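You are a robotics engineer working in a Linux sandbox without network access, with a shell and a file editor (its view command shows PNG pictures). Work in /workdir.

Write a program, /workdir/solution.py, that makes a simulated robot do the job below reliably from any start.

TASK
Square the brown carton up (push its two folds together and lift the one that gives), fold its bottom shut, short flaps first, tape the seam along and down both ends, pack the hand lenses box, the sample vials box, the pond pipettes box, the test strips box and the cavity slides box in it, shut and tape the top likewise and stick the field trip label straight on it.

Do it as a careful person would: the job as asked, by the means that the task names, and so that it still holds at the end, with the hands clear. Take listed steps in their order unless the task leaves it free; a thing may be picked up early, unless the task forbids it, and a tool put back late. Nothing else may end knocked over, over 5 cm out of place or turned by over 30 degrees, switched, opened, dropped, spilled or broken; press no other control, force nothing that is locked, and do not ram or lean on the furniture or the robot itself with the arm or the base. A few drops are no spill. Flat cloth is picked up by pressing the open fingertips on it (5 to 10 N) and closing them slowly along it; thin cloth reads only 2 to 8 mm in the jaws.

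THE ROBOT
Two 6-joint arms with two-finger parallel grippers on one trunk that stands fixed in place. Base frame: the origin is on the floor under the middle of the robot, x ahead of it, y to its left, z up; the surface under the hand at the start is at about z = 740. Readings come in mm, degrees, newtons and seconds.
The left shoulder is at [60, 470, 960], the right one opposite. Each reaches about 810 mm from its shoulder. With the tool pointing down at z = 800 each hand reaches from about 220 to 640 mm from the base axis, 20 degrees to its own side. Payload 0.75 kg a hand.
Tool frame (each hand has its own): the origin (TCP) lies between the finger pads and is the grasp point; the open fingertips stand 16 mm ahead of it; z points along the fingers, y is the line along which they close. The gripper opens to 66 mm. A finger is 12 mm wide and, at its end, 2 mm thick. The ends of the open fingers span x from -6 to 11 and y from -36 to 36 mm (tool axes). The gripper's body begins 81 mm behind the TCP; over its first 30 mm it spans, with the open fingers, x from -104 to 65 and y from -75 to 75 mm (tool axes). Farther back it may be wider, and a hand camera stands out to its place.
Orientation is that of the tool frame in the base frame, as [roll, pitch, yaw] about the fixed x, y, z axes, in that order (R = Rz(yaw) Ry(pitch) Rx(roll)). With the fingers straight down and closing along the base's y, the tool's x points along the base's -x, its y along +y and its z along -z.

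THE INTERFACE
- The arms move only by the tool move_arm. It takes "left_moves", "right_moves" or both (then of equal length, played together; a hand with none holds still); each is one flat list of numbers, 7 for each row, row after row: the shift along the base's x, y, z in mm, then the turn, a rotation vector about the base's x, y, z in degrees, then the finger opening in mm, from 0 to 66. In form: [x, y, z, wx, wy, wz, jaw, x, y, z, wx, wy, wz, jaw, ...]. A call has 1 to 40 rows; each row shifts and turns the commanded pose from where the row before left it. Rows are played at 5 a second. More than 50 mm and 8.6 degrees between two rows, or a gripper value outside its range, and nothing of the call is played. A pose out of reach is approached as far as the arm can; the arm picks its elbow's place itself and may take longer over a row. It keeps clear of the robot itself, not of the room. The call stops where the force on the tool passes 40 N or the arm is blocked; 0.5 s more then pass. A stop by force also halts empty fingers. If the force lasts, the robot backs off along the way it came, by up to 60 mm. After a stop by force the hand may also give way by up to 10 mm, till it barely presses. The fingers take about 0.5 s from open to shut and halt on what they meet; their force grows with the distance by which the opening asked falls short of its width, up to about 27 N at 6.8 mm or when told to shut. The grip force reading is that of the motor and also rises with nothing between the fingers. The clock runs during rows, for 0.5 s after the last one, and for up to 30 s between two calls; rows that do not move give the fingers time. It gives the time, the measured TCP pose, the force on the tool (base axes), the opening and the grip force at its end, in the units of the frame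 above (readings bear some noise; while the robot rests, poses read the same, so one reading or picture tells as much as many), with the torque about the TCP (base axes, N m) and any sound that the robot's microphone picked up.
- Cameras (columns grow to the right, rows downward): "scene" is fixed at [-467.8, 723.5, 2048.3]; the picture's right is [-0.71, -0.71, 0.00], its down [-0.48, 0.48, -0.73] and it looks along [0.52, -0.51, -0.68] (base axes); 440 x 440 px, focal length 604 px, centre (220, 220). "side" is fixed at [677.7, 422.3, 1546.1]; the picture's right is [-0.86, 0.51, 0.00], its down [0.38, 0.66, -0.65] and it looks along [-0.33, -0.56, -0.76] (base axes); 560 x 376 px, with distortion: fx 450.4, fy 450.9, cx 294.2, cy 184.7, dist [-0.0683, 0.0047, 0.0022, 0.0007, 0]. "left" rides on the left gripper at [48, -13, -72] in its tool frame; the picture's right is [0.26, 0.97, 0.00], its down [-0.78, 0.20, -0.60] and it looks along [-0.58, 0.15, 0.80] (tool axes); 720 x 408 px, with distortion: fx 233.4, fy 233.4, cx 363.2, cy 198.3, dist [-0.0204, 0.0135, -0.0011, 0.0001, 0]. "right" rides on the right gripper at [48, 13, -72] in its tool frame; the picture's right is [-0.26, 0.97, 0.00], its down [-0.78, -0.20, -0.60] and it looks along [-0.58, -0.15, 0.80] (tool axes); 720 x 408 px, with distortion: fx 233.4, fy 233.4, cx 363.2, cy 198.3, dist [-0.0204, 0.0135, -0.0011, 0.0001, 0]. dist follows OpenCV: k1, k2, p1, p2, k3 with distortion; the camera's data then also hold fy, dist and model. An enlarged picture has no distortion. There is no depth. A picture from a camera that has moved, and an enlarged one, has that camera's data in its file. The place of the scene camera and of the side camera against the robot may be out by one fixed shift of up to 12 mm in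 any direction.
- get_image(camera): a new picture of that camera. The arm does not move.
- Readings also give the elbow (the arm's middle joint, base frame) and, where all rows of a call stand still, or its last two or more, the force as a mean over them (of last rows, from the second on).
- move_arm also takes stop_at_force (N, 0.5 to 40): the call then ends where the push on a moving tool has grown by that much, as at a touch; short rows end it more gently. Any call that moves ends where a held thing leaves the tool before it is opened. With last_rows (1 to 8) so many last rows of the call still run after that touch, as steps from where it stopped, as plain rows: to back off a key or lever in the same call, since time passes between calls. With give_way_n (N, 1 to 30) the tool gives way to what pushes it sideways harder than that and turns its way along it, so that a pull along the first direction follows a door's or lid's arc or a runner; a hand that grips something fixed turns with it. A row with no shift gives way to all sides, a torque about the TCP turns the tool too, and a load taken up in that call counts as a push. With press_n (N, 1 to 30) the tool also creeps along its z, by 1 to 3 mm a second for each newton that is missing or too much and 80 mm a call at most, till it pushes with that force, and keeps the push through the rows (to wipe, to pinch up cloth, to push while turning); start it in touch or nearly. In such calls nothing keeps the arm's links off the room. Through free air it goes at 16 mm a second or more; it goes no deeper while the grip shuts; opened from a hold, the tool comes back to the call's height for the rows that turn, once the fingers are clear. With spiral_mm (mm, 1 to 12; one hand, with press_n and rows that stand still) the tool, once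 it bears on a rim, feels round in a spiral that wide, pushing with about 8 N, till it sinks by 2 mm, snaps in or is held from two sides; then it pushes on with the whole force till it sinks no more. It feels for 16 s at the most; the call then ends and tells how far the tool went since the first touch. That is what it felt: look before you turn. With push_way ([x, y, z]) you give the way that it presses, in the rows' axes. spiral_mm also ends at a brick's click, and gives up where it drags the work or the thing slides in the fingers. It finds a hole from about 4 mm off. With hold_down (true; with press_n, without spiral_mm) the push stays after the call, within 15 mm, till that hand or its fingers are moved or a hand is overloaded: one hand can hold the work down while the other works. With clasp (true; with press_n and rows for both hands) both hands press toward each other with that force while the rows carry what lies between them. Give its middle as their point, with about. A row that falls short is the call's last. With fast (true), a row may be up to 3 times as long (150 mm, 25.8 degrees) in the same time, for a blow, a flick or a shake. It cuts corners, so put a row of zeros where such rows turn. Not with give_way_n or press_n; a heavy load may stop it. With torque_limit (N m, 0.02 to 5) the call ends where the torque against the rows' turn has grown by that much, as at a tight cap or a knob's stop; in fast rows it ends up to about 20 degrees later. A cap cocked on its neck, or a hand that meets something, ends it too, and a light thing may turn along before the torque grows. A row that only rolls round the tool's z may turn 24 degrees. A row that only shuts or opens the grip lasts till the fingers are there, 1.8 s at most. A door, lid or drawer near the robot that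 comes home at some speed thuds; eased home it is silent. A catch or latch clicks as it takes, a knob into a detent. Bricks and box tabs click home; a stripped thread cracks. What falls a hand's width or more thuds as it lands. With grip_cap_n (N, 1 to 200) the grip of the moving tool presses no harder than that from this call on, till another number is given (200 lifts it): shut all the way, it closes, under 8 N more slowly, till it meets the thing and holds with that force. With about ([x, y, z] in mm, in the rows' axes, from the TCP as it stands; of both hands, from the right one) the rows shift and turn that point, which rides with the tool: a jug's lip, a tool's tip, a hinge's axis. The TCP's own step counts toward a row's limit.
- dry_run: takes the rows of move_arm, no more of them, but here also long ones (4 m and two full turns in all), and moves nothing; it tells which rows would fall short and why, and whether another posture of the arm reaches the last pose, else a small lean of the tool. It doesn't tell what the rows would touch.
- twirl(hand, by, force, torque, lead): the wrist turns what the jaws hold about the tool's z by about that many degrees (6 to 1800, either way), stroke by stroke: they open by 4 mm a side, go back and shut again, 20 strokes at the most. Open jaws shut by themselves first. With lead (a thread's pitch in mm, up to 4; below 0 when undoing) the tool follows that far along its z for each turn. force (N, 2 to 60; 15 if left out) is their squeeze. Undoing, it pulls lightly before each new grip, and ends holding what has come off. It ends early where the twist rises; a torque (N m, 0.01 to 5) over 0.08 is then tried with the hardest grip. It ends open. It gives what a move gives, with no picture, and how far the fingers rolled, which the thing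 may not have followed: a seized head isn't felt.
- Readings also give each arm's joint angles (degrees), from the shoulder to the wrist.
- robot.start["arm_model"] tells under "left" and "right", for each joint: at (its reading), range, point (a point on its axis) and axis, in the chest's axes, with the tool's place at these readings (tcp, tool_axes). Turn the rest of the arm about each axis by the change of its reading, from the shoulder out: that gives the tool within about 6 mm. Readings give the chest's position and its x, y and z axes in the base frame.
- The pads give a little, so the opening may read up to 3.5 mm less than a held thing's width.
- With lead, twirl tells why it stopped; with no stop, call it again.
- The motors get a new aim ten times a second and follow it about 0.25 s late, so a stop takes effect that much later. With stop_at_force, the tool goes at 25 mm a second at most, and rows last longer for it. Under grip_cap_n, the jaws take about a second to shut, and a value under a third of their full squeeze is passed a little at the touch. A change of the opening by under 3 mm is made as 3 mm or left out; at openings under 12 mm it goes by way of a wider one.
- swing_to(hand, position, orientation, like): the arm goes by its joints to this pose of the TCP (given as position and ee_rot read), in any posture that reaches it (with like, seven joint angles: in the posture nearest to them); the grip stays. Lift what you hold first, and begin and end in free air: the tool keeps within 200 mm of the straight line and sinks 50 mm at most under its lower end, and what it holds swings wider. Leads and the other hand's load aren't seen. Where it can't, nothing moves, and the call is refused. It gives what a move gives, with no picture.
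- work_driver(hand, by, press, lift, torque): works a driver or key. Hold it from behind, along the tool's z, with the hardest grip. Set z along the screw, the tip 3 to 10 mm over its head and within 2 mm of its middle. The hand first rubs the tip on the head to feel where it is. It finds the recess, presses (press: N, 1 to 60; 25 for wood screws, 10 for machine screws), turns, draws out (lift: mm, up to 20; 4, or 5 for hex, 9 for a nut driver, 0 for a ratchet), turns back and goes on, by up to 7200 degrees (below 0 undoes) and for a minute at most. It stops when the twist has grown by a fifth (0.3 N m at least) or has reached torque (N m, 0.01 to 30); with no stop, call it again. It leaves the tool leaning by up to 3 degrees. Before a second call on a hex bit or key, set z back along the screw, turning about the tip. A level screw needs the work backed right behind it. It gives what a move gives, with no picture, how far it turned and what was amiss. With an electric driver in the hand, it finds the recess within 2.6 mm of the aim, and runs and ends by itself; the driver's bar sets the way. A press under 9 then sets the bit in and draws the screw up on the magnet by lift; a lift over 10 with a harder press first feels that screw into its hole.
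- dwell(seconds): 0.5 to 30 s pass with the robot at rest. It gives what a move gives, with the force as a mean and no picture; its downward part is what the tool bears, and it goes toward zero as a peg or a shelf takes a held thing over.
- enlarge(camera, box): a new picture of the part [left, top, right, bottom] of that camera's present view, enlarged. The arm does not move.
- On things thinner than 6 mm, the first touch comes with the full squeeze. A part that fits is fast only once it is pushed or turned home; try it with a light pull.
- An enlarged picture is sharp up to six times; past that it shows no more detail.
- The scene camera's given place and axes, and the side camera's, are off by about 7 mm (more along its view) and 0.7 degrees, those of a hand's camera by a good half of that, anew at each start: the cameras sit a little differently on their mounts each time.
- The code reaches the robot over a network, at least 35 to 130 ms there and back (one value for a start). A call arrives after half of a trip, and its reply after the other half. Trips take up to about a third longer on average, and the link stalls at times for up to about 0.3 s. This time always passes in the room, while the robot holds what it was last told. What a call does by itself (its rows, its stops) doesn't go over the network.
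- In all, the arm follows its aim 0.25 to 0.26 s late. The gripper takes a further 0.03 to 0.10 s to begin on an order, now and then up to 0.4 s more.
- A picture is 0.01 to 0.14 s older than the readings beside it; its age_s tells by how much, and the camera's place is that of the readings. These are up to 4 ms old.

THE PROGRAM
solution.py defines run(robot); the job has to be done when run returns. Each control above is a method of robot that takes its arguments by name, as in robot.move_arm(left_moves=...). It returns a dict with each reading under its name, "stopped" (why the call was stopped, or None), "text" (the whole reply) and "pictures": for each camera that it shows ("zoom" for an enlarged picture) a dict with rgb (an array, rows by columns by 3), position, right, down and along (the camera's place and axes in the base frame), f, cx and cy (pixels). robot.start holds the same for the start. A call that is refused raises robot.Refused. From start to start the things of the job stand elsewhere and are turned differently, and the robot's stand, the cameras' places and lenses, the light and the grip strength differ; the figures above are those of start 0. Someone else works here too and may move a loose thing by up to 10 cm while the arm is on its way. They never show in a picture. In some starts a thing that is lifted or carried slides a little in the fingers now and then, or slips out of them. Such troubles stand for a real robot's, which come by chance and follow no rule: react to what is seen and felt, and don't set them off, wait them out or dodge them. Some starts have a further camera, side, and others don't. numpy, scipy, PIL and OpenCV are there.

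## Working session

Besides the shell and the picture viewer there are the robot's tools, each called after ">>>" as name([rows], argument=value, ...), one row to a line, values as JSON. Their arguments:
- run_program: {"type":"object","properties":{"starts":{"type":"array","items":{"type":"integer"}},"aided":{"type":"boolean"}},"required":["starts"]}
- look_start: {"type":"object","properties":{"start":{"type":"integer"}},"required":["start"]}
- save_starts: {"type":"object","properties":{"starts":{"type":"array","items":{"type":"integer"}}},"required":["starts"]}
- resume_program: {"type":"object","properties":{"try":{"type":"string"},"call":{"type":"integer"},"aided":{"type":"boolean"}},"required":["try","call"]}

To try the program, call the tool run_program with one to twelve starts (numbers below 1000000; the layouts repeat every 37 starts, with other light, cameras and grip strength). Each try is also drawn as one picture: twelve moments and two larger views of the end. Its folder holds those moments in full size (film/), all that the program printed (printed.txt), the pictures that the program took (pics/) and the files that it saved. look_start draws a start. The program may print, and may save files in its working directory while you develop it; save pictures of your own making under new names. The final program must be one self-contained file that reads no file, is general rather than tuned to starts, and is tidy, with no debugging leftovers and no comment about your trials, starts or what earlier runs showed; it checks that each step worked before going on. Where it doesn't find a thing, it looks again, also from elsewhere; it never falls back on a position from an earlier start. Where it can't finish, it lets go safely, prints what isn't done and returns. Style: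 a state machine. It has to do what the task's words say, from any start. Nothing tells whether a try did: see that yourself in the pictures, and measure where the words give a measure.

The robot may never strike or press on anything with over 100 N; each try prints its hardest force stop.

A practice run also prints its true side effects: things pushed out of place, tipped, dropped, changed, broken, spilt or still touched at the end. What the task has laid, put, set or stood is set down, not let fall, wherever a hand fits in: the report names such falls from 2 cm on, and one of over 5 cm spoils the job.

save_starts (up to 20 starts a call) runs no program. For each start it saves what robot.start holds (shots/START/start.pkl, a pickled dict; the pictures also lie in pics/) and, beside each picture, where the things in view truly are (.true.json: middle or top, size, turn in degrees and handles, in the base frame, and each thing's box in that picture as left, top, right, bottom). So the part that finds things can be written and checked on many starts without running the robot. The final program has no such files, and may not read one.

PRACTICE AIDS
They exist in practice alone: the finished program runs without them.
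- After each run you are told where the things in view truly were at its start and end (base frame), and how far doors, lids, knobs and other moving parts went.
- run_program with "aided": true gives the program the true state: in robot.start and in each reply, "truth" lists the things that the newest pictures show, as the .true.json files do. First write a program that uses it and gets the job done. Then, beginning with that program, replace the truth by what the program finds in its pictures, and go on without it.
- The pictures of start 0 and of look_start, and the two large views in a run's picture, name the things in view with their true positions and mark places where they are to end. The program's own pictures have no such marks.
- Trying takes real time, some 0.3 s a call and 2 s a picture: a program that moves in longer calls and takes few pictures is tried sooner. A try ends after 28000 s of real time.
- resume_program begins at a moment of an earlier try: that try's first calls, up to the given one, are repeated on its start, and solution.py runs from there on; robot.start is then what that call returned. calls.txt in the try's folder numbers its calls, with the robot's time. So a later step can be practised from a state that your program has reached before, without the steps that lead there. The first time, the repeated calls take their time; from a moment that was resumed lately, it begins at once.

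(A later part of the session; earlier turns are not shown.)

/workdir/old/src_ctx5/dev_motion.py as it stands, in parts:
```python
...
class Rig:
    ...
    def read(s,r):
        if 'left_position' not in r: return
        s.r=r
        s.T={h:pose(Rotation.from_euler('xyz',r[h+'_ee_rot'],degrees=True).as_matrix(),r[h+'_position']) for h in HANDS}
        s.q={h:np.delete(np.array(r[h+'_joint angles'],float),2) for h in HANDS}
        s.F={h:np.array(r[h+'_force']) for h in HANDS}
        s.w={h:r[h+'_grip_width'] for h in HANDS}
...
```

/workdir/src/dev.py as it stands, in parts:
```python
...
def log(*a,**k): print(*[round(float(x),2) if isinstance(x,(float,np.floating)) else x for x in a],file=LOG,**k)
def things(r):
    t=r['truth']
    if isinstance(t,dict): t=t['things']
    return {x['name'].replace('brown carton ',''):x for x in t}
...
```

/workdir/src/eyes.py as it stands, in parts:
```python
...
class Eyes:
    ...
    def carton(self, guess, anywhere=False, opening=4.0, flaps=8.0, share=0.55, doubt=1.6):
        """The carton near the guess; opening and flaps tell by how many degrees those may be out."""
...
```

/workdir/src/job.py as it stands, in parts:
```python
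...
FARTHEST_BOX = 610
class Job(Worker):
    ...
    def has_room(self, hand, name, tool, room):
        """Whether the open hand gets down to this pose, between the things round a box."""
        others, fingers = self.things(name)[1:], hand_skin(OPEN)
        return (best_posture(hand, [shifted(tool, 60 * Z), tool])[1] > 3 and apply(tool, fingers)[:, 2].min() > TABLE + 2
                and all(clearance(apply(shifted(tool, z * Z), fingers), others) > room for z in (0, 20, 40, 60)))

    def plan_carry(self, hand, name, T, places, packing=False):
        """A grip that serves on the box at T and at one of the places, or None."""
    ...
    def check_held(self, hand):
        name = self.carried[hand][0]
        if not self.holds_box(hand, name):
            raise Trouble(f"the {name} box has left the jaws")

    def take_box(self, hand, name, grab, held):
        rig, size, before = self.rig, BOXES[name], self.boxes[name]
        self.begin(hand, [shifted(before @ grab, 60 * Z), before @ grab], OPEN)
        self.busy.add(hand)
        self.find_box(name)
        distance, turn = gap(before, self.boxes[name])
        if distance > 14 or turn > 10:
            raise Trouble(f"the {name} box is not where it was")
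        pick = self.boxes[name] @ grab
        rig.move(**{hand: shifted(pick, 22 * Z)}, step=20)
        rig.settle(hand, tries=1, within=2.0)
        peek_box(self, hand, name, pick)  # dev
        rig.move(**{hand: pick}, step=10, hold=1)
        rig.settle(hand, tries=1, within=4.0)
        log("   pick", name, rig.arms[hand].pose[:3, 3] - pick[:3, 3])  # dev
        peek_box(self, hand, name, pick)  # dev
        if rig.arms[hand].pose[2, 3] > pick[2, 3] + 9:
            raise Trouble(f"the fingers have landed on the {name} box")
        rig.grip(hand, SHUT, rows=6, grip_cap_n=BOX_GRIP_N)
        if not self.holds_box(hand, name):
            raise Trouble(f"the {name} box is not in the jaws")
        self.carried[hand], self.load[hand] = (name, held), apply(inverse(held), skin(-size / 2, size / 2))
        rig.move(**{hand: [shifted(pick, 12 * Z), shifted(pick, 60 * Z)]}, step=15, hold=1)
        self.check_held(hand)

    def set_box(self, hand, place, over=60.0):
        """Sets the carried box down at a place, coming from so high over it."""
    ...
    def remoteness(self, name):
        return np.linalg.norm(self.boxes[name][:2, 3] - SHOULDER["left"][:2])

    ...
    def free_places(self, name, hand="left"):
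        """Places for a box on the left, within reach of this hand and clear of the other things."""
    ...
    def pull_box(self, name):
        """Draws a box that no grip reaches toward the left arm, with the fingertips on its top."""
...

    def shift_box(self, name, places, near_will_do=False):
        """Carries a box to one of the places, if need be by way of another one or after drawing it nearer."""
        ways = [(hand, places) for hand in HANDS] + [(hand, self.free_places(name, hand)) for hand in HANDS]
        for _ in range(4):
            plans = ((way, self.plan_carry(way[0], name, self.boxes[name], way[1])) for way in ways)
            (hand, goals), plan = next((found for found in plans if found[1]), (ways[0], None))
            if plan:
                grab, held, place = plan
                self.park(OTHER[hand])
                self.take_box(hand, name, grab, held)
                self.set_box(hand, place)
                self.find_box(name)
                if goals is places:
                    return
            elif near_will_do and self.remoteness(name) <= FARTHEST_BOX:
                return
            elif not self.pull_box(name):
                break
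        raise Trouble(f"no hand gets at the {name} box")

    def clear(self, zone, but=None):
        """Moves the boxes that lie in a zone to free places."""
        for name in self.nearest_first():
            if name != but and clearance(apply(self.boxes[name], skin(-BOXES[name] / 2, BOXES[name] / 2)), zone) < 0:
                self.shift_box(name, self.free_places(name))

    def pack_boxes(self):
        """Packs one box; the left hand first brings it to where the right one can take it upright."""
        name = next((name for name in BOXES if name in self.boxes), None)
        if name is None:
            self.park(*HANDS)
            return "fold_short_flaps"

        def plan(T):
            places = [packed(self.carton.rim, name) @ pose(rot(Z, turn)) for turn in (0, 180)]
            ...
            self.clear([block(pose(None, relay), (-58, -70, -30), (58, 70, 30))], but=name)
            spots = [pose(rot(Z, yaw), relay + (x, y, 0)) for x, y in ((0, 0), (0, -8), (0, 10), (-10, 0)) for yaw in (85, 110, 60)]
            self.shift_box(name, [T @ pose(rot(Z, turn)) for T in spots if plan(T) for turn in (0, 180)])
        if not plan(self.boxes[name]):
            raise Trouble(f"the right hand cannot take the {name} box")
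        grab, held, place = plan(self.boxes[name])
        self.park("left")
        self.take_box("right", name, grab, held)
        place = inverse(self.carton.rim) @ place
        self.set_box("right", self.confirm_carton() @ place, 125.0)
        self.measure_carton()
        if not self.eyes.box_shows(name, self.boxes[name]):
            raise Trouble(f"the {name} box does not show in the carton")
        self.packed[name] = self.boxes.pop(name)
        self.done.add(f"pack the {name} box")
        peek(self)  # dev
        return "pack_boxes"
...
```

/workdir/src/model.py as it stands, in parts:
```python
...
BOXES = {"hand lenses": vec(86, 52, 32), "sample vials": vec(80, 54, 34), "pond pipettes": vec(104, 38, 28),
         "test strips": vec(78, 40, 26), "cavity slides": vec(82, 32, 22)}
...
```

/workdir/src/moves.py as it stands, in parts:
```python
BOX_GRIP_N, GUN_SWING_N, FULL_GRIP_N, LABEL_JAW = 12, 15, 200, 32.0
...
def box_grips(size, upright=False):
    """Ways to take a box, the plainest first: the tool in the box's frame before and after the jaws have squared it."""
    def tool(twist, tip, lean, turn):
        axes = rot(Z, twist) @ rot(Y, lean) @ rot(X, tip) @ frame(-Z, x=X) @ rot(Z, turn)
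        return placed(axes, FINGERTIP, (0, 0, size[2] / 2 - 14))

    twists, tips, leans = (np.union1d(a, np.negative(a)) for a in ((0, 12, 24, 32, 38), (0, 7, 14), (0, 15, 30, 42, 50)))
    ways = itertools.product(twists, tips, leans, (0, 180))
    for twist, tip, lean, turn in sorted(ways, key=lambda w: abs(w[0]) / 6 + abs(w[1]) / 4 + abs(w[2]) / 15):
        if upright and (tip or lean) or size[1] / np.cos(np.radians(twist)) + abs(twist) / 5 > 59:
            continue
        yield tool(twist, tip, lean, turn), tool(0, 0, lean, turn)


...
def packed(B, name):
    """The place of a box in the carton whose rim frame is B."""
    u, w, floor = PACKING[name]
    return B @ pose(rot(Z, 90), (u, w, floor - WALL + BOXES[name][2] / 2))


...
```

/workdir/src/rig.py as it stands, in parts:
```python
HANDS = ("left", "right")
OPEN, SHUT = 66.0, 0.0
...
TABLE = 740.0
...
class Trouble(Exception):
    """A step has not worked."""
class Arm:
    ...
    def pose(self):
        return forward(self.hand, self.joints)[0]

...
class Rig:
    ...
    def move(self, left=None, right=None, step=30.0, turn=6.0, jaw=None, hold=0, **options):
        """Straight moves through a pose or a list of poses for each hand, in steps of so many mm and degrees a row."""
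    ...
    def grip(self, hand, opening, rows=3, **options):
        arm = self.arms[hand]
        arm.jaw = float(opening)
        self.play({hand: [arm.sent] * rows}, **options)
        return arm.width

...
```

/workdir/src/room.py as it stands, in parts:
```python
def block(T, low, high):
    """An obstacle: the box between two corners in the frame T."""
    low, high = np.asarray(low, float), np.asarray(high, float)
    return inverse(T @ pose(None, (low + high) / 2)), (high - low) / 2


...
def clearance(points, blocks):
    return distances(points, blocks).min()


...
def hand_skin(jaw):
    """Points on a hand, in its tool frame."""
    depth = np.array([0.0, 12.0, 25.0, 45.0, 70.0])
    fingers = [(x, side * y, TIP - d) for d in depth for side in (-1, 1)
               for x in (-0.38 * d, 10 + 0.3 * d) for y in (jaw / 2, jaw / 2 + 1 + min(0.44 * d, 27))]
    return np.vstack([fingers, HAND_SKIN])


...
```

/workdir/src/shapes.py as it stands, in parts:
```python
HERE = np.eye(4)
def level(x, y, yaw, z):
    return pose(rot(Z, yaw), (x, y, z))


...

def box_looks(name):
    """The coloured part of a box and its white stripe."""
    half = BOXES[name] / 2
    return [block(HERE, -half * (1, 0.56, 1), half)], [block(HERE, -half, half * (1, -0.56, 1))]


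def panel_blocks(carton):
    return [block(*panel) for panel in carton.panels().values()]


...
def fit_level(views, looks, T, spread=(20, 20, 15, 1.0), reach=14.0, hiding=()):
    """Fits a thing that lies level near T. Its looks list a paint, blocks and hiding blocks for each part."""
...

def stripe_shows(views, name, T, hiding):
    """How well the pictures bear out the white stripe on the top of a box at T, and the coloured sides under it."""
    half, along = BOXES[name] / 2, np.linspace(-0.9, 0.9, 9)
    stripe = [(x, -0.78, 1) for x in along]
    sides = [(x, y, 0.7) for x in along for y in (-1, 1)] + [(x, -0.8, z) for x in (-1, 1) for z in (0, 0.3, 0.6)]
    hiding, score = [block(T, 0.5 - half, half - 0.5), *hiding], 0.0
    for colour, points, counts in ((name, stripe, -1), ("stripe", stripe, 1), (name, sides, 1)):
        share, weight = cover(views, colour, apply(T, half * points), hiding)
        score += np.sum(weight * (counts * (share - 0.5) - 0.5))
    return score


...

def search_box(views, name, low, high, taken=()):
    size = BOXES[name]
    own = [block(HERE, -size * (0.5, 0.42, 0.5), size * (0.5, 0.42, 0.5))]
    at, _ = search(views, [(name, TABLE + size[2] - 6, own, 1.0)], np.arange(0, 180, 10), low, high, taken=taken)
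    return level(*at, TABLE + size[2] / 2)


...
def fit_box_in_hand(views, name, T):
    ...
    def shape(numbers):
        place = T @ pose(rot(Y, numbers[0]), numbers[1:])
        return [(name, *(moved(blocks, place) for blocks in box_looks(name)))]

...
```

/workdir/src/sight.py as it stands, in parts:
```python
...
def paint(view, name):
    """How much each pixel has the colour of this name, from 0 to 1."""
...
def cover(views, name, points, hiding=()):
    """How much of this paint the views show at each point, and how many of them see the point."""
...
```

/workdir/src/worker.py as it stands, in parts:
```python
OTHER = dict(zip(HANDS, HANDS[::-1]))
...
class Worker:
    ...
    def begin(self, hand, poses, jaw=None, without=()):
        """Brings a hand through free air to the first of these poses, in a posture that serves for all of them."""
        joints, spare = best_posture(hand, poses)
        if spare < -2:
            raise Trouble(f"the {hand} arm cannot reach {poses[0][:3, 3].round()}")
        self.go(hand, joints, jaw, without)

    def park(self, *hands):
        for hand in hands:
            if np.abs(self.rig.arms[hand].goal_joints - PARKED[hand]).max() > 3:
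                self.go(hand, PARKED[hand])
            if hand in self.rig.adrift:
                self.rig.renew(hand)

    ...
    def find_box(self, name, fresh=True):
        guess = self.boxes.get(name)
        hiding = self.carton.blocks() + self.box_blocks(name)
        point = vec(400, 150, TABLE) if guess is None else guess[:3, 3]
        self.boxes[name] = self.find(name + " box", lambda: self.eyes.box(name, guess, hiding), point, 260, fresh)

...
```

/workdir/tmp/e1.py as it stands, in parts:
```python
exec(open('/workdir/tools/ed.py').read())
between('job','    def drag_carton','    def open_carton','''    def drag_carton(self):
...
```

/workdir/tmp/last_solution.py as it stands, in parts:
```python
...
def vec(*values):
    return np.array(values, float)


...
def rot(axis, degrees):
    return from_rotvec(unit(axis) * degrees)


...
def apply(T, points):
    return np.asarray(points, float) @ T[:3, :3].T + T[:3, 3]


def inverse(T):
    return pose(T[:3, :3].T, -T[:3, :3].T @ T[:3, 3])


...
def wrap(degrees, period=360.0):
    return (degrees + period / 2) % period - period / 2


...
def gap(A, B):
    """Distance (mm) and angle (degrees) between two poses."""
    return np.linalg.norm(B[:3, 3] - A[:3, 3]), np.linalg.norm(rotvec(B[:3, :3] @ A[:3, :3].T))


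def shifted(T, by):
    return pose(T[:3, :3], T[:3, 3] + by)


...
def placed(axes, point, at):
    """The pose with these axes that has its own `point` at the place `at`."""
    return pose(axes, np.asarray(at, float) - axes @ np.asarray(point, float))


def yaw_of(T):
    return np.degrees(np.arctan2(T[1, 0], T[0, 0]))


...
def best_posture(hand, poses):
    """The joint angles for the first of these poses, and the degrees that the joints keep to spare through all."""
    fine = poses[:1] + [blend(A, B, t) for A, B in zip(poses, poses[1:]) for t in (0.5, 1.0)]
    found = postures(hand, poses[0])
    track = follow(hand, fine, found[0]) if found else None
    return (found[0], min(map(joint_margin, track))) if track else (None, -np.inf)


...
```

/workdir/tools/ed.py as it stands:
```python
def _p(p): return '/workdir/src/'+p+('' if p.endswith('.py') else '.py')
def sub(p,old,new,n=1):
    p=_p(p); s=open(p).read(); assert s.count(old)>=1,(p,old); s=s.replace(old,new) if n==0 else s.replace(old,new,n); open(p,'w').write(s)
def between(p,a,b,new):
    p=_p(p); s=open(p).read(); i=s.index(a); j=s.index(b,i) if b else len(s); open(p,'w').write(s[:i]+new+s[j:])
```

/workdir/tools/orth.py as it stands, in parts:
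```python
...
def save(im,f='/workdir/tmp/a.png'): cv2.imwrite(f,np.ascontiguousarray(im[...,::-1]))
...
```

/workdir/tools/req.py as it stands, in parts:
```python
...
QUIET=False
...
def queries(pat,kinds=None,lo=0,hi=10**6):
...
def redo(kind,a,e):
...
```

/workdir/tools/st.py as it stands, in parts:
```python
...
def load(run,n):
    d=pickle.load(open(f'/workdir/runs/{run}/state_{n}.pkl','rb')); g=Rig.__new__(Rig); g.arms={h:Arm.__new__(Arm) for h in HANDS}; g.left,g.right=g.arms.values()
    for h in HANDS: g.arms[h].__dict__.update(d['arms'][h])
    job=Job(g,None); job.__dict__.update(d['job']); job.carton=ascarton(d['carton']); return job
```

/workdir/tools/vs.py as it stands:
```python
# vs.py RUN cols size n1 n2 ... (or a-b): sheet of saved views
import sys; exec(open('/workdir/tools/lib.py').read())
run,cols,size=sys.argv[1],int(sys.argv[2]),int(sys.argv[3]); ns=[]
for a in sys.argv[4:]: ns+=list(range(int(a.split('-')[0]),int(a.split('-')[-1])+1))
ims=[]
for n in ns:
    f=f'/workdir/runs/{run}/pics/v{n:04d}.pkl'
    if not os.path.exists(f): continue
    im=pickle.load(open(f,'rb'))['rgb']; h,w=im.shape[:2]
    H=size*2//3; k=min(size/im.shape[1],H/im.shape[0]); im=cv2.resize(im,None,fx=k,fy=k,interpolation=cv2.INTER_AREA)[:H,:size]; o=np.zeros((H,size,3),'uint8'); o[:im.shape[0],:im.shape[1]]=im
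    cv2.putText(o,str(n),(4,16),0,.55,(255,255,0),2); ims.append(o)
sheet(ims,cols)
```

View /workdir/tmp/a.png

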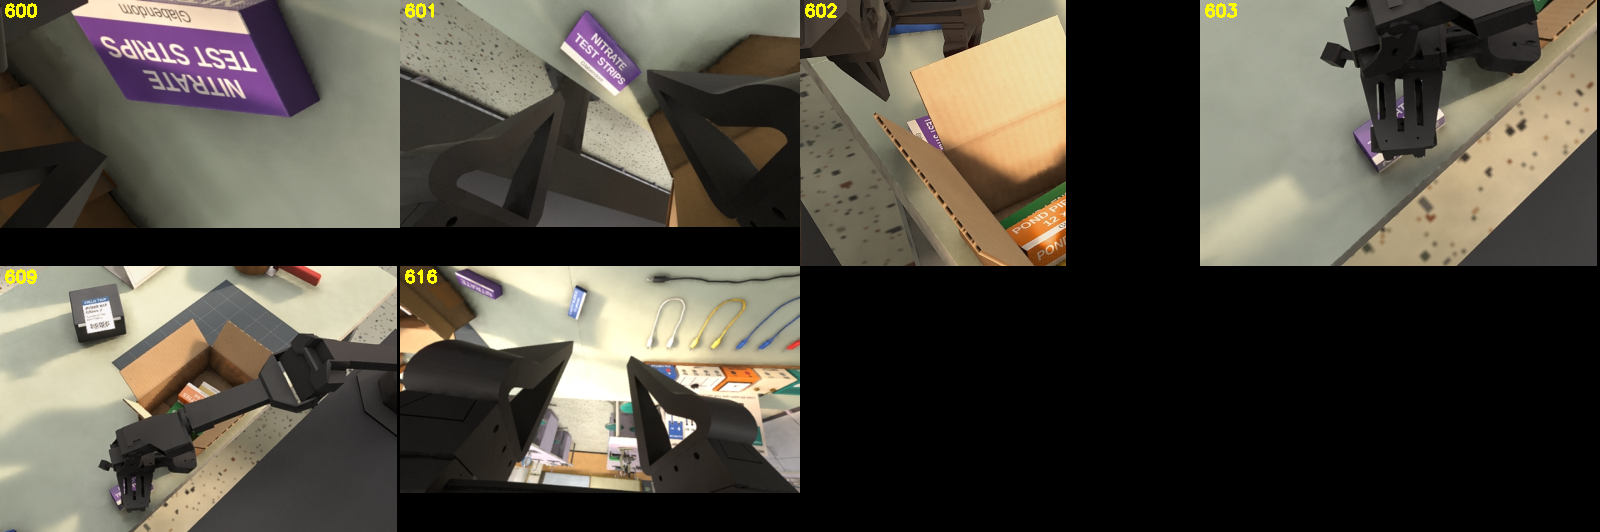

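```bash
cd /workdir; cat tools/st.py | head -20; cat > tmp/t.py <<'E'
import sys
exec(open('tools/st.py').read())
for run,n in (('139_start62',577),('139_start60',356),('139_start66',None)):
    if n is None:
        n=int([l.split()[2] for l in open(f'runs/{run}/log.txt') if l.startswith('== pack_boxes')][0])
    j=load(run,n); print(run,'edge',j.edge,'carton',j.carton.x,j.carton.y,j.carton.yaw,j.carton.upper)
    j.boxes={}
    for name in ('sample vials','test strips'):
      places = [packed(j.carton.rim, name) @ pose(rot(Z, turn)) for turn in (0, 180)]
      for x,y in ((0,-20),(0,-10),(0,0),(0,10),(0,20),(-10,0),(-10,15),(10,0)):
        row=[]
        for yaw in range(0,180,12):
            T=pose(rot(Z,yaw),vec(max(j.edge+42,270)+x,70+y,TABLE+BOXES[name][2]/2))
            p=j.plan_carry('right',name,T,places,True)
            row.append('  .' if not p else '%3d'%round(gap(p[0],p[1])[1]))
        print(name[:6],'%3d %3d'%(x,y),''.join(row))
E
python3 tmp/t.py
```

```text
# load(RUN,n) -> job with a fake rig in that state (no robot)
exec(open('/workdir/tools/lib.py').read())
class _R: pass
def load(run,n):
    d=pickle.load(open(f'/workdir/runs/{run}/state_{n}.pkl','rb')); g=Rig.__new__(Rig); g.arms={h:Arm.__new__(Arm) for h in HANDS}; g.left,g.right=g.arms.values()
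    for h in HANDS: g.arms[h].__dict__.update(d['arms'][h])
    job=Job(g,None); job.__dict__.update(d['job']); job.carton=ascarton(d['carton']); return job
139_start62 edge 281.104668314144 carton 366.20940438135966 -155.51113840190743 -88.86380905128837 {'near': np.float64(-36.58664025604874), 'far': np.float64(-48.10988460090632), 'left': np.float64(-16.27847216333312), 'right': np.float64(-37.34745234310394)}
sample   0 -20   0  0  0  0  0  0  0  0  0  0  0  0  0  0  0
sample   0 -10   0  0  0  0  0 12  .  .  .  . 12  0  0  0  0
sample   0   0   .  .  .  .  .  .  .  .  .  .  .  .  .  .  .
sample   0  10   .  .  .  .  .  .  .  .  .  .  .  .  .  .  .
sample   0  20   .  .  .  .  .  .  .  .  .  .  .  .  .  .  .
sample -10   0  12  0  0  0  0 12  .  .  .  .  .  .  .  .  .
sample -10  15   .  .  .  .  .  .  .  .  .  .  .  .  .  .  .
sample  10   0   .  .  .  .  .  .  .  .  .  .  .  .  .  .  .
test s   0 -20   0  0 12 12  0  0  0  0  0  0  0  0  0 12 12
test s   0 -10   0  0  0  0  0 12 24 32 24 12  0  0  0  0  0
test s   0   0   .  .  .  .  .  .  .  .  .  .  .  .  .  .  .
test s   0  10   .  .  .  .  .  .  .  .  .  .  .  .  .  .  .
test s   0  20   .  .  .  .  .  .  .  .  .  .  .  .  .  .  .
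test s -10   0   0  0  0  0  0 12 24 32  .  .  .  . 38 24 12
test s -10  15   .  .  .  .  .  .  .  .  .  .  .  .  .  .  .
test s  10   0   .  .  .  .  .  .  .  .  .  .  .  .  .  .  .
139_start60 edge 165.04674751420453 carton 364.74814168540246 -139.75161096335708 -90.4745373561297 {'near': np.float64(-37.50702769380647), 'far': np.float64(-53.61068552682952), 'left': np.float64(-26.812780649420773), 'right': np.float64(-39.932900105440844)}
sample   0 -20  12  .  .  .  .  .  .  .  . 12  0 12  . 12  0
sample   0 -10  12  .  .  .  . 12  0 12  0  0  0  0 12  0  0
sample   0   0  12  0  0  0 12  0  0  0  0  0  0  0  0  0  0
sample   0  10   0  0  0  0  0  0 12  0  0  0  0  0  0  0  0
sample   0  20   .  .  . 12  0  0 12  0 12  .  .  .  .  .  .
sample -10   0   0  0  0  0  0  0  0  0  0  0  0  0  0  0  0
sample -10  15   0  0  0  0  0  0 12  0 12 12  0  0  0  0  0
sample  10   0  12  0  0  0 12  0  0  0  0  0  0  0  0  0 12
test s   0 -20  12 24 38  . 32  .  .  .  .  .  . 32 24 12  0
test s   0 -10  12 24 32 32 24 12  0 12  0  0  0  0 12  0  0
test s   0   0  12  0  0  0 12  0  0  0  0  0  0  0  0  0  0
test s   0  10   0  0  0  0  0  0  0  0  0  0  0  0  0  0  0
test s   0  20  32 24 12  0  0  0 12  0 12 24 32  .  .  . 38
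test s -10   0   0  0  0  0  0 12 12  0  0 12 24 12  0  0  0
test s -10  15   0  0  0  0 12 24 12  0  0 12 24 12  0  0  0
test s  10   0  12  0  0  0 12  0  0  0  0  0  0  0  0  0 12
139_start66 edge 175.13584277361042 carton 367.33757941119296 -146.67974002755307 -92.18991730546759 {'near': np.float64(-39.21709941718251), 'far': np.float64(-51.503910609127225), 'left': np.float64(-28.182003083035653), 'right': np.float64(-41.94584320222672)}
sample   0 -20  12  .  .  .  . 12  0  0 12  0  0 12  . 12  0
sample   0 -10  12 12  0  0  0 12  0  0  0  0  0  0  0  0  0
sample   0   0   0  0  0  0  0  0  0  0  0  0  0  0  0  0  0
sample   0  10   0  0  0  0  0  0 12  0  0  0  0  0  0  0  0
sample   0  20   .  .  . 12  0  0 12  0 12  .  .  .  .  .  .
sample -10   0   0  0  0  0  0  0  0  0  0  0  0  0  0  0  0
sample -10  15   0  0  0  0  0  0 12  0  0 12  0  0  0  0  0
sample  10   0   0  0  0  0  0  0  0  0  0  0  0  0  0  0  0
test s   0 -20  12 24 32 38 32 24 12  0 12  0  0 12 24 12  0
test s   0 -10  12 12  0  0  0 12  0  0  0  0  0  0  0  0  0
test s   0   0   0  0  0  0  0  0  0  0  0  0  0  0  0  0  0
test s   0  10   0  0  0  0  0  0  0  0  0  0  0  0  0  0  0
test s   0  20  32 24 12  0  0  0 12  0 12 24 32  .  .  . 38
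test s -10   0   0  0  0  0  0 12 12  0  0 12 24 12  0  0  0
test s -10  15   0  0  0  0 12 24 12  0  0 12 24 12  0  0  0
test s  10   0  12  0  0  0  0  0  0  0  0  0  0  0  0  0  0
```

```bash
cd /workdir; cat > tmp/t2.py <<'E'
import sys
sys.argv=['x']
exec(open('tools/req.py').read())
tiles=[]
for lo in (376,399):
  for run,n,kind,a,e in queries('139_start60',['box'],lo,lo):
    redo(kind,a,e); print(DEV['stripe'][0],[(round(f.share,2),f.hits,f.pose[:2,3].round(),round(yaw_of(f.pose))) for f in DEV['stripe'][1]])
    for v in e.seen:
        im=v.rgb; row=[cv2.resize(im,(260,200))]+[cv2.resize(np.dstack([paint(v,k)*255]*3).astype(np.uint8),(260,200)) for k in (a[0],'stripe')]
        tiles.append(np.vstack(row))
cv2.imwrite('tmp/b.png',np.hstack(tiles)[...,::-1])
E
python3 tmp/t2.py
```

```text
   hand lenses  #376 Lscsi 95 0.87 d0.9 [282.3  70.1 756.   85. ] | err [12.  -0.9  0.  -0.1] 
[np.float64(2.7909956690741744), np.float64(6.431192660550458)] [(np.float64(0.98), 80, array([270.,  71.]), -95), (np.float64(0.87), 95, array([282.,  70.]), 85)]
   hand lenses  #399 scsi 51 0.82 d2.1 [283.1  70.9 756.   84.9] | err [12.8 -0.   0.  -0.2] 
[np.float64(5.746713137987889), np.float64(14.138325168240456)] [(np.float64(0.94), 31, array([270.,  72.]), -95), (np.float64(0.82), 51, array([283.,  71.]), 85)]
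```

View /workdir/tmp/b.png

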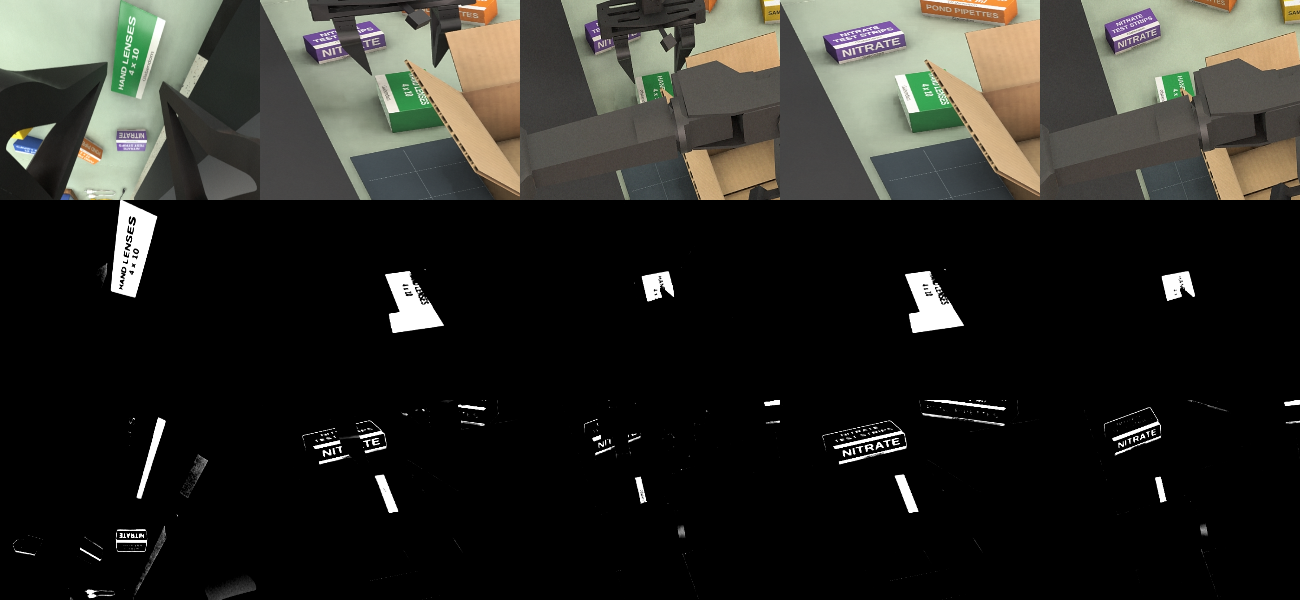

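```bash
cd /workdir; cat > tmp/t.py <<'E'
import sys
pat,out=sys.argv[1:3]; sys.argv=['x']
exec(open('tools/req.py').read()); QUIET=True
rows=[]
for run,n,kind,a,e in queries(pat,['box']):
    name,guess,hiding=a; t=e.T().get(name+' box')
    if not t or t['tilt']>10 or len(e.seen)>8 and n>40 or guess is None and n>40: continue
    c=np.array(t['centre'],float)
    if c[2]>762: continue
    T=level(c[0],c[1],t['yaw'],TABLE+BOXES[name][2]/2) if guess is None or np.linalg.norm(guess[:2,3]-c[:2])>25 else guess
    fits=[fit_level(e.seen,[(name,*box_looks(name))],T@pose(rot(Z,k)),hiding=hiding) for k in (0,180)]
    if max(f.share for f in fits)<0.55 or max(f.hits for f in fits)<25: continue
    F=[]
    for f in fits:
        half, along = BOXES[name] / 2, np.linspace(-0.9, 0.9, 9)
        stripe = [(x, -0.78, 1) for x in along]; sides = [(x, y, 0.7) for x in along for y in (-1, 1)]; ends=[(x, -0.8, z) for x in (-1, 1) for z in (0, 0.3, 0.6)]
        hid=[block(f.pose, 0.5 - half, half - 0.5), *hiding]; v=[]
        for col,pts in ((name,stripe),('stripe',stripe),(name,sides),(name,ends)):
            s,w=cover(e.seen,col,apply(f.pose,half*pts),hid); v+=[np.sum(s*w),np.sum((1-s)*w)]
        F.append(v+[20*f.share])
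    rows.append((run,n,name,F,[abs(wrap(yaw_of(f.pose)-t['yaw'])) for f in fits],[np.linalg.norm(f.pose[:2,3]-c[:2]) for f in fits]))
pickle.dump(rows,open(out,'wb')); print(len(rows))
E
(timeout 550 python3 tmp/t.py '1[01][689]_*' tmp/s1.pkl &) ; timeout 550 python3 tmp/t.py '13[49]_*' tmp/s2.pkl; sleep 45; ls -la tmp/s?.pkl; python3 tools/vs.py 139_start62 5 320 627-680 >/dev/null; python3 -c "
from PIL import Image
im=Image.open('/workdir/tmp/a.png'); print(im.size); im.crop((0,0,1600,860)).save('/workdir/tmp/a.png')"
```

```text
372
-rw-r--r-- 1 agent agent 175923 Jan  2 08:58 tmp/s2.pkl
(1600, 1704)
```

View /workdir/tmp/a.png

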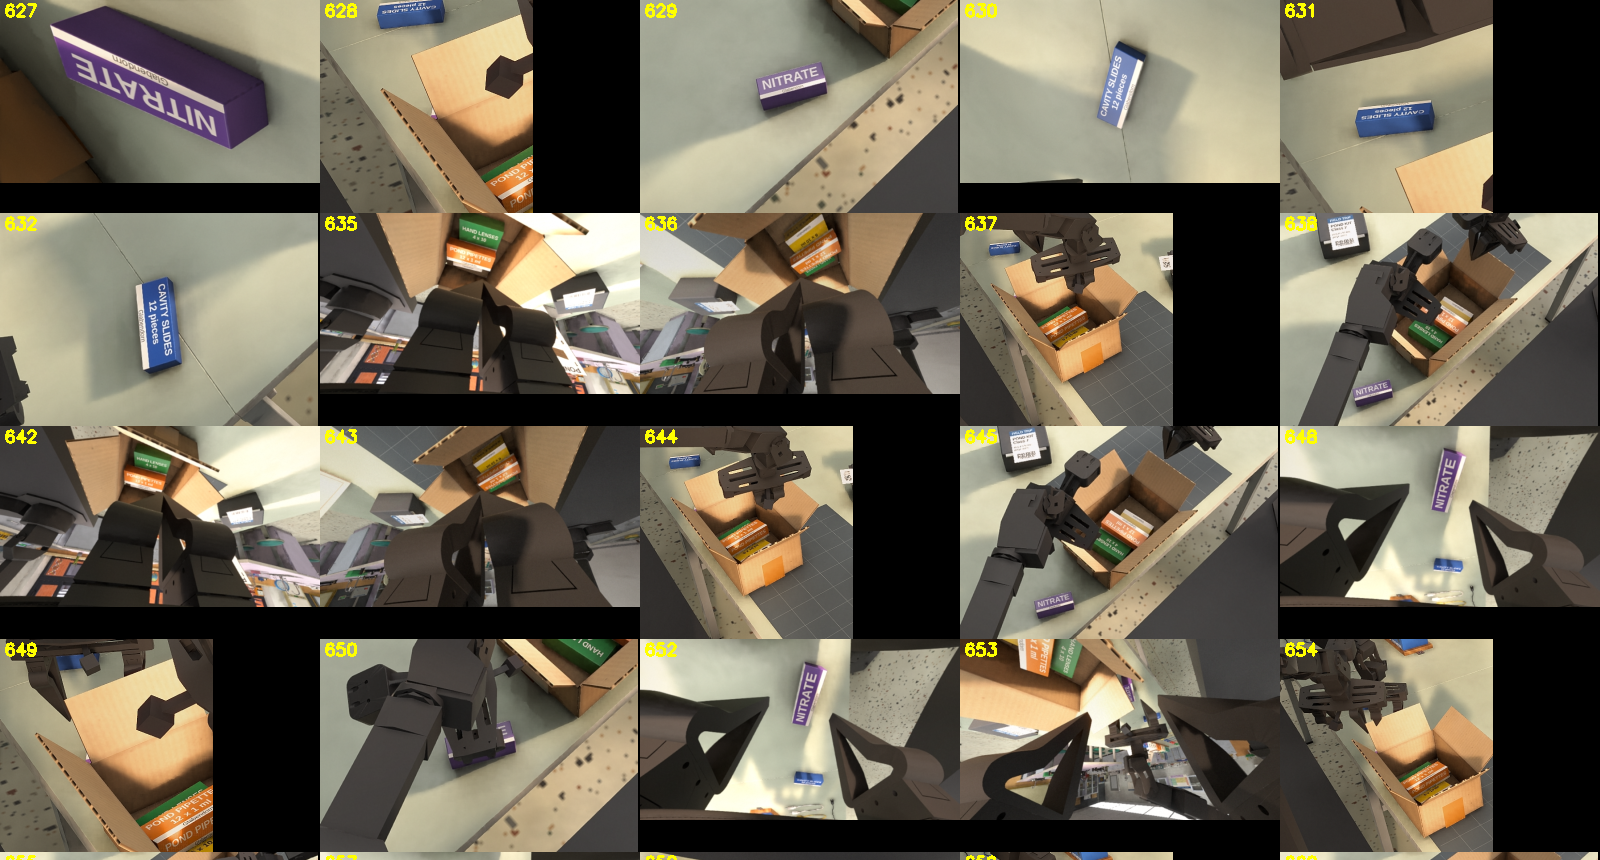

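```bash
cd /workdir; sleep 100; ls tmp/s?.pkl; cat > tmp/t.py <<'E'
import pickle,glob,numpy as np
from scipy.optimize import minimize
R=[r for f in glob.glob('tmp/s?.pkl') for r in pickle.load(open(f,'rb'))]
R=[r for r in R if min(r[4])<10 and max(r[4])>170]
D=np.array([np.subtract(r[3][int(np.argmin(r[4]))],r[3][int(np.argmax(r[4]))]) for r in R]); print(D.shape)
old=np.array([-1,0,0,-1,0,-1,0,-1,1.])
def rep(w):
    m=D@w; i=np.argsort(m)[:6]; print(np.round(w,2),'wrong',(m<0).sum(),'<3',(m<3).sum(),'<6',(m<6).sum(),[(R[k][0][-9:],R[k][1],round(m[k],1)) for k in i])
rep(old)
w=minimize(lambda w:np.logaddexp(0,-(D@w)/2+1).sum()+0.5*np.sum((w-old)**2),old).x; rep(w)
for w in ([-1,0,1,-1,0,-1,0,-1,1],[-1,0,1,-.5,0,-1,0,-1,1],[-1,0,1,-1,0,-.5,0,-.5,1],[-1,0,.5,-1,0,-.5,0,-.5,1],[-1,0,1,-1,0,-1,1,-1,1]): rep(np.array(w,float))
E
python3 tmp/t.py
```

```text
tmp/s1.pkl
tmp/s2.pkl
(1017, 9)
[-1.  0.  0. -1.  0. -1.  0. -1.  1.] wrong 8 <3 14 <6 23 [('9_start60', 464, np.float64(-9.4)), ('9_start60', 529, np.float64(-8.9)), ('8_start24', 699, np.float64(-8.5)), ('9_start60', 399, np.float64(-8.4)), ('9_start60', 431, np.float64(-7.9)), ('9_start60', 496, np.float64(-5.6))]
[-0.92  0.25  0.58 -1.26 -0.33 -0.64  0.07 -0.99  1.07] wrong 0 <3 0 <6 0 [('8_start24', 699, np.float64(8.5)), ('19_start9', 537, np.float64(10.8)), ('19_start9', 630, np.float64(11.3)), ('9_start60', 464, np.float64(12.2)), ('6_start31', 492, np.float64(12.5)), ('9_start60', 399, np.float64(12.6))]
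[-1.  0.  1. -1.  0. -1.  0. -1.  1.] wrong 0 <3 1 <6 4 [('8_start24', 699, np.float64(1.5)), ('9_start60', 464, np.float64(4.6)), ('9_start60', 529, np.float64(5.1)), ('9_start60', 399, np.float64(5.6)), ('9_start60', 431, np.float64(6.6)), ('9_start60', 496, np.float64(9.2))]
[-1.   0.   1.  -0.5  0.  -1.   0.  -1.   1. ] wrong 1 <3 1 <6 6 [('8_start24', 699, np.float64(-1.5)), ('9_start60', 464, np.float64(3.4)), ('9_start60', 529, np.float64(3.6)), ('8_start24', 719, np.float64(4.3)), ('9_start60', 399, np.float64(4.5)), ('9_start60', 431, np.float64(5.1))]
[-1.   0.   1.  -1.   0.  -0.5  0.  -0.5  1. ] wrong 0 <3 0 <6 0 [('8_start24', 699, np.float64(7.8)), ('9_start60', 464, np.float64(11.6)), ('9_start60', 529, np.float64(12.1)), ('9_start60', 399, np.float64(12.1)), ('9_start60', 431, np.float64(13.1)), ('19_start9', 625, np.float64(13.4))]
[-1.   0.   0.5 -1.   0.  -0.5  0.  -0.5  1. ] wrong 0 <3 1 <6 5 [('8_start24', 699, np.float64(2.8)), ('9_start60', 464, np.float64(4.6)), ('9_start60', 529, np.float64(5.1)), ('9_start60', 399, np.float64(5.1)), ('9_start60', 431, np.float64(5.8)), ('9_start60', 496, np.float64(8.4))]
[-1.  0.  1. -1.  0. -1.  1. -1.  1.] wrong 0 <3 1 <6 1 [('8_start24', 699, np.float64(2.2)), ('9_start60', 464, np.float64(7.6)), ('9_start60', 529, np.float64(8.1)), ('9_start60', 399, np.float64(8.6)), ('9_start60', 431, np.float64(9.6)), ('8_start24', 719, np.float64(10.3))]
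```

```bash
cd /workdir; grep -n "box_looks\|fit_box(\|stripe_shows\|search_box(" src/*.py | cut -c1-150; cat > tmp/e.py <<'E'
exec(open('tools/ed.py').read())
between('shapes','def box_looks','def panel_blocks','''def box_looks(size):
    """The coloured part of a box and its white stripe."""
    half = size / 2
    return [block(HERE, -half * (1, 0.56, 1), half)], [block(HERE, -half, half * (1, -0.56, 1))]


''')
between('shapes','def stripe_shows','def search_box','''def stripe_shows(views, name, size, T, hiding):
    """How well the pictures bear out the white stripe on the top of a box at T, and the coloured sides under it."""
    half, along = size / 2, np.linspace(-0.9, 0.9, 9)
    stripe = [(x, -0.78, 1) for x in along]
    sides = [(x, y, 0.7) for x in along for y in (-1, 1)] + [(x, -0.8, z) for x in (-1, 1) for z in (0, 0.3, 0.6)]
    hiding, score = [block(T, 0.5 - half, half - 0.5), *hiding], 0.0
    for colour, points, shown, missing in ((name, stripe, -1, 0), ("stripe", stripe, 1, -1), (name, sides, 0, -0.5)):
        share, weight = cover(views, colour, apply(T, half * points), hiding)
        score += weight @ (shown * share + missing * (1 - share))
    return score


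def fit_box(views, name, T, hiding, trust=0.0):
    """Fits a box near T, either way round, flat or else on a long side; trust favours the way that T has."""
    def lying(size):
        guesses = [level(*T[:2, 3], yaw_of(T) + turn, TABLE + size[2] / 2) for turn in (0, 180)]
        fits = [fit_level(views, [(name, *box_looks(size))], guess, hiding=hiding) for guess in guesses]
        scores = [stripe_shows(views, name, size, fit.pose, hiding) + 20 * fit.share for fit in fits]
        return fits[int(scores[1] > scores[0] + trust)]

    flat = lying(BOXES[name])
    if flat.share > 0.8:
        return flat
    tipped = lying(BOXES[name][[0, 2, 1]])
    tipped.pose = tipped.pose @ pose(rot(X, -90))
    DEV["tipped"] = flat.share, flat.hits, tipped.share, tipped.hits  # dev
    return tipped if tipped.share > max(flat.share + 0.12, 0.7) and tipped.hits > 1.1 * flat.hits else flat


''')
sub('job','for blocks in box_looks(name))','for blocks in box_looks(BOXES[name]))')
sub('job','''    def take_box(self, hand, name, grab, held):
        rig,''','''    def take_box(self, hand, name, grab, held):
        """Picks a box up; gives False if a last look shows that it needs another grip."""
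        rig,''')
sub('job','''        if distance > 14 or turn > 10:
            raise Trouble(f"the {name} box is not where it was")
''','''        if distance > 14 or turn > 10:
            self.busy.discard(hand)
            self.tries["take_box", name] += 1
            if self.tries["take_box", name] % 3 == 0:
                raise Trouble(f"the {name} box is not where it was")
            return False
''')
sub('job','''shifted(pick, 60 * Z)]}, step=15, hold=1)
        self.check_held(hand)
''','''shifted(pick, 60 * Z)]}, step=15, hold=1)
        self.check_held(hand)
        return True
''')
between('job','    def shift_box','    def clear(self','''    def topple_box(self, name):
        """Takes a box that stands on a long side by its upper edge, and tips it over onto its bottom."""
        rig, size, others = self.rig, BOXES[name][[0, 2, 1]], self.things(name)[1:]
        S = self.boxes[name] @ pose(rot(X, 90))
        foot, jaw = apply(S, -size / 2 * (0, 1, 1)), size[1] + 12
        for (grab, _), hand in itertools.product(box_grips(size), HANDS):
            way = [placed(rot(S[:3, 0], angle), foot, foot + 2 * Z) @ S @ grab for angle in (0, 16, 32, 46)]
            way = [shifted(way[0], 60 * Z), *way, way[-1] @ pose(None, -60 * Z)]
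            fingers = np.vstack([apply(T, hand_skin(jaw)) for T in way[2:]])
            if (self.has_room(hand, name, way[1], 3) and best_posture(hand, way)[1] > 3
                    and clearance(fingers, others) > 3 and fingers[:, 2].min() > TABLE + 2):
                self.park(OTHER[hand])
                self.begin(hand, way, OPEN)
                rig.move(**{hand: way[1]}, step=10, hold=1)
                rig.grip(hand, SHUT, rows=6, grip_cap_n=BOX_GRIP_N)
                rig.move(**{hand: way[2:5]}, step=8, turn=4, hold=1)
                rig.grip(hand, jaw, grip_cap_n=FULL_GRIP_N)
                rig.move(**{hand: way[5]}, step=6)
                self.boxes[name] = shifted(S, -size[2] / 1.2 * S[:3, 1])
                self.find_box(name)
                return
        raise Trouble(f"no hand can tip the {name} box back")

    def shift_box(self, name, places, near_will_do=False):
        """Carries a box to one of the places, if need be by way of another one or after drawing it nearer."""
        ways = [(hand, places) for hand in HANDS] + [(hand, self.free_places(name, hand)) for hand in HANDS]
        for _ in range(6):
            if self.boxes[name][2, 2] < 0.5:
                self.topple_box(name)
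                continue
            plans = ((way, self.plan_carry(way[0], name, self.boxes[name], way[1])) for way in ways)
            (hand, goals), plan = next((found for found in plans if found[1]), (ways[0], None))
            if plan:
                grab, held, place = plan
                self.park(OTHER[hand])
                if self.take_box(hand, name, grab, held):
                    self.set_box(hand, place)
                    self.find_box(name)
                    if goals is places:
                        return
            elif near_will_do and self.remoteness(name) <= FARTHEST_BOX:
                return
            elif not self.pull_box(name):
                break
        raise Trouble(f"no hand gets at the {name} box")

''')
between('job','    def pack_boxes','        place = inverse(self.carton.rim) @ place','''    def hand_over(self, name):
        """Brings a box to a place where the right hand can take it squarely, even if it is set down a little off."""
        size = BOXES[name]
        middle = vec(max(self.edge + 42, 270), 70, TABLE + size[2] / 2)
        self.clear([block(pose(None, middle), (-58, -70, -30), (58, 70, 30))], but=name)
        shifts = (0, 0, 0), (0, -10, 0), (0, 10, 0), (-10, 0, 0), (0, -20, 0)
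        spots = [pose(rot(Z, yaw), middle + shift) for yaw in (85, 110, 60, 135, 35) for shift in shifts]
        square = [grab for grab, _ in itertools.islice(box_grips(size, upright=True), 2)]
        for slack in (5, 2.5, 0):
            sure = [T for T in spots if any(all(self.has_room("right", name, shifted(T, slack * way) @ grab, 3)
                                                for way in (X, Y, -X, -Y)) for grab in square)]
            if len(sure) > 3:
                break
        log("   relay", slack, len(sure))  # dev
        self.shift_box(name, [T @ pose(rot(Z, turn)) for T in sure for turn in (0, 180)])

    def pack_boxes(self):
        """Packs one box, which the right hand takes upright."""
        name = next((name for name in BOXES if name in self.boxes), None)
        if name is None:
            self.park(*HANDS)
            return "fold_short_flaps"
        places = [packed(self.carton.rim, name) @ pose(rot(Z, turn)) for turn in (0, 180)]
        if not self.plan_carry("right", name, self.boxes[name], places, packing=True):
            self.hand_over(name)
        plan = self.plan_carry("right", name, self.boxes[name], places, packing=True)
        if not plan:
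            raise Trouble(f"the right hand cannot take the {name} box")
        grab, held, place = plan
        self.park("left")
        if not self.take_box("right", name, grab, held):
            return "pack_boxes"
''')
sub('moves','if upright and (tip or lean) or size[1]','if upright and (tip or lean or abs(twist) > 24) or size[1]')
E
python3 tmp/e.py; grep -n "box_looks" src/shapes.py src/eyes.py src/dev.py tools/fake.py | cut -c1-170
```

```text
src/eyes.py:108:                yield fit_box(self.seen, name, guess, hiding, trust=3.0)
src/eyes.py:111:                T = search_box(self.seen, name, *region, taken)
src/eyes.py:112:                yield fit_box(self.seen, name, T, hiding)
src/job.py:186:        parts += [(name, *(moved(blocks, T) for blocks in box_looks(name))) for name, T in self.boxes.items()]
src/shapes.py:15:def box_looks(name):
src/shapes.py:47:def stripe_shows(views, name, T, hiding):
src/shapes.py:59:def fit_box(views, name, T, hiding, trust=0.0):
src/shapes.py:61:    fits = [fit_level(views, [(name, *box_looks(name))], T @ pose(rot(Z, turn)), hiding=hiding) for turn in (0, 180)]
src/shapes.py:62:    scores = [stripe_shows(views, name, fit.pose, hiding) + 20 * fit.share for fit in fits]
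src/shapes.py:67:def search_box(views, name, low, high, taken=()):
src/shapes.py:162:        return [(name, *(moved(blocks, place) for blocks in box_looks(name)))]
src/shapes.py:15:def box_looks(size):
src/shapes.py:63:        fits = [fit_level(views, [(name, *box_looks(size))], guess, hiding=hiding) for guess in guesses]
src/shapes.py:171:        return [(name, *(moved(blocks, place) for blocks in box_looks(name)))]
```

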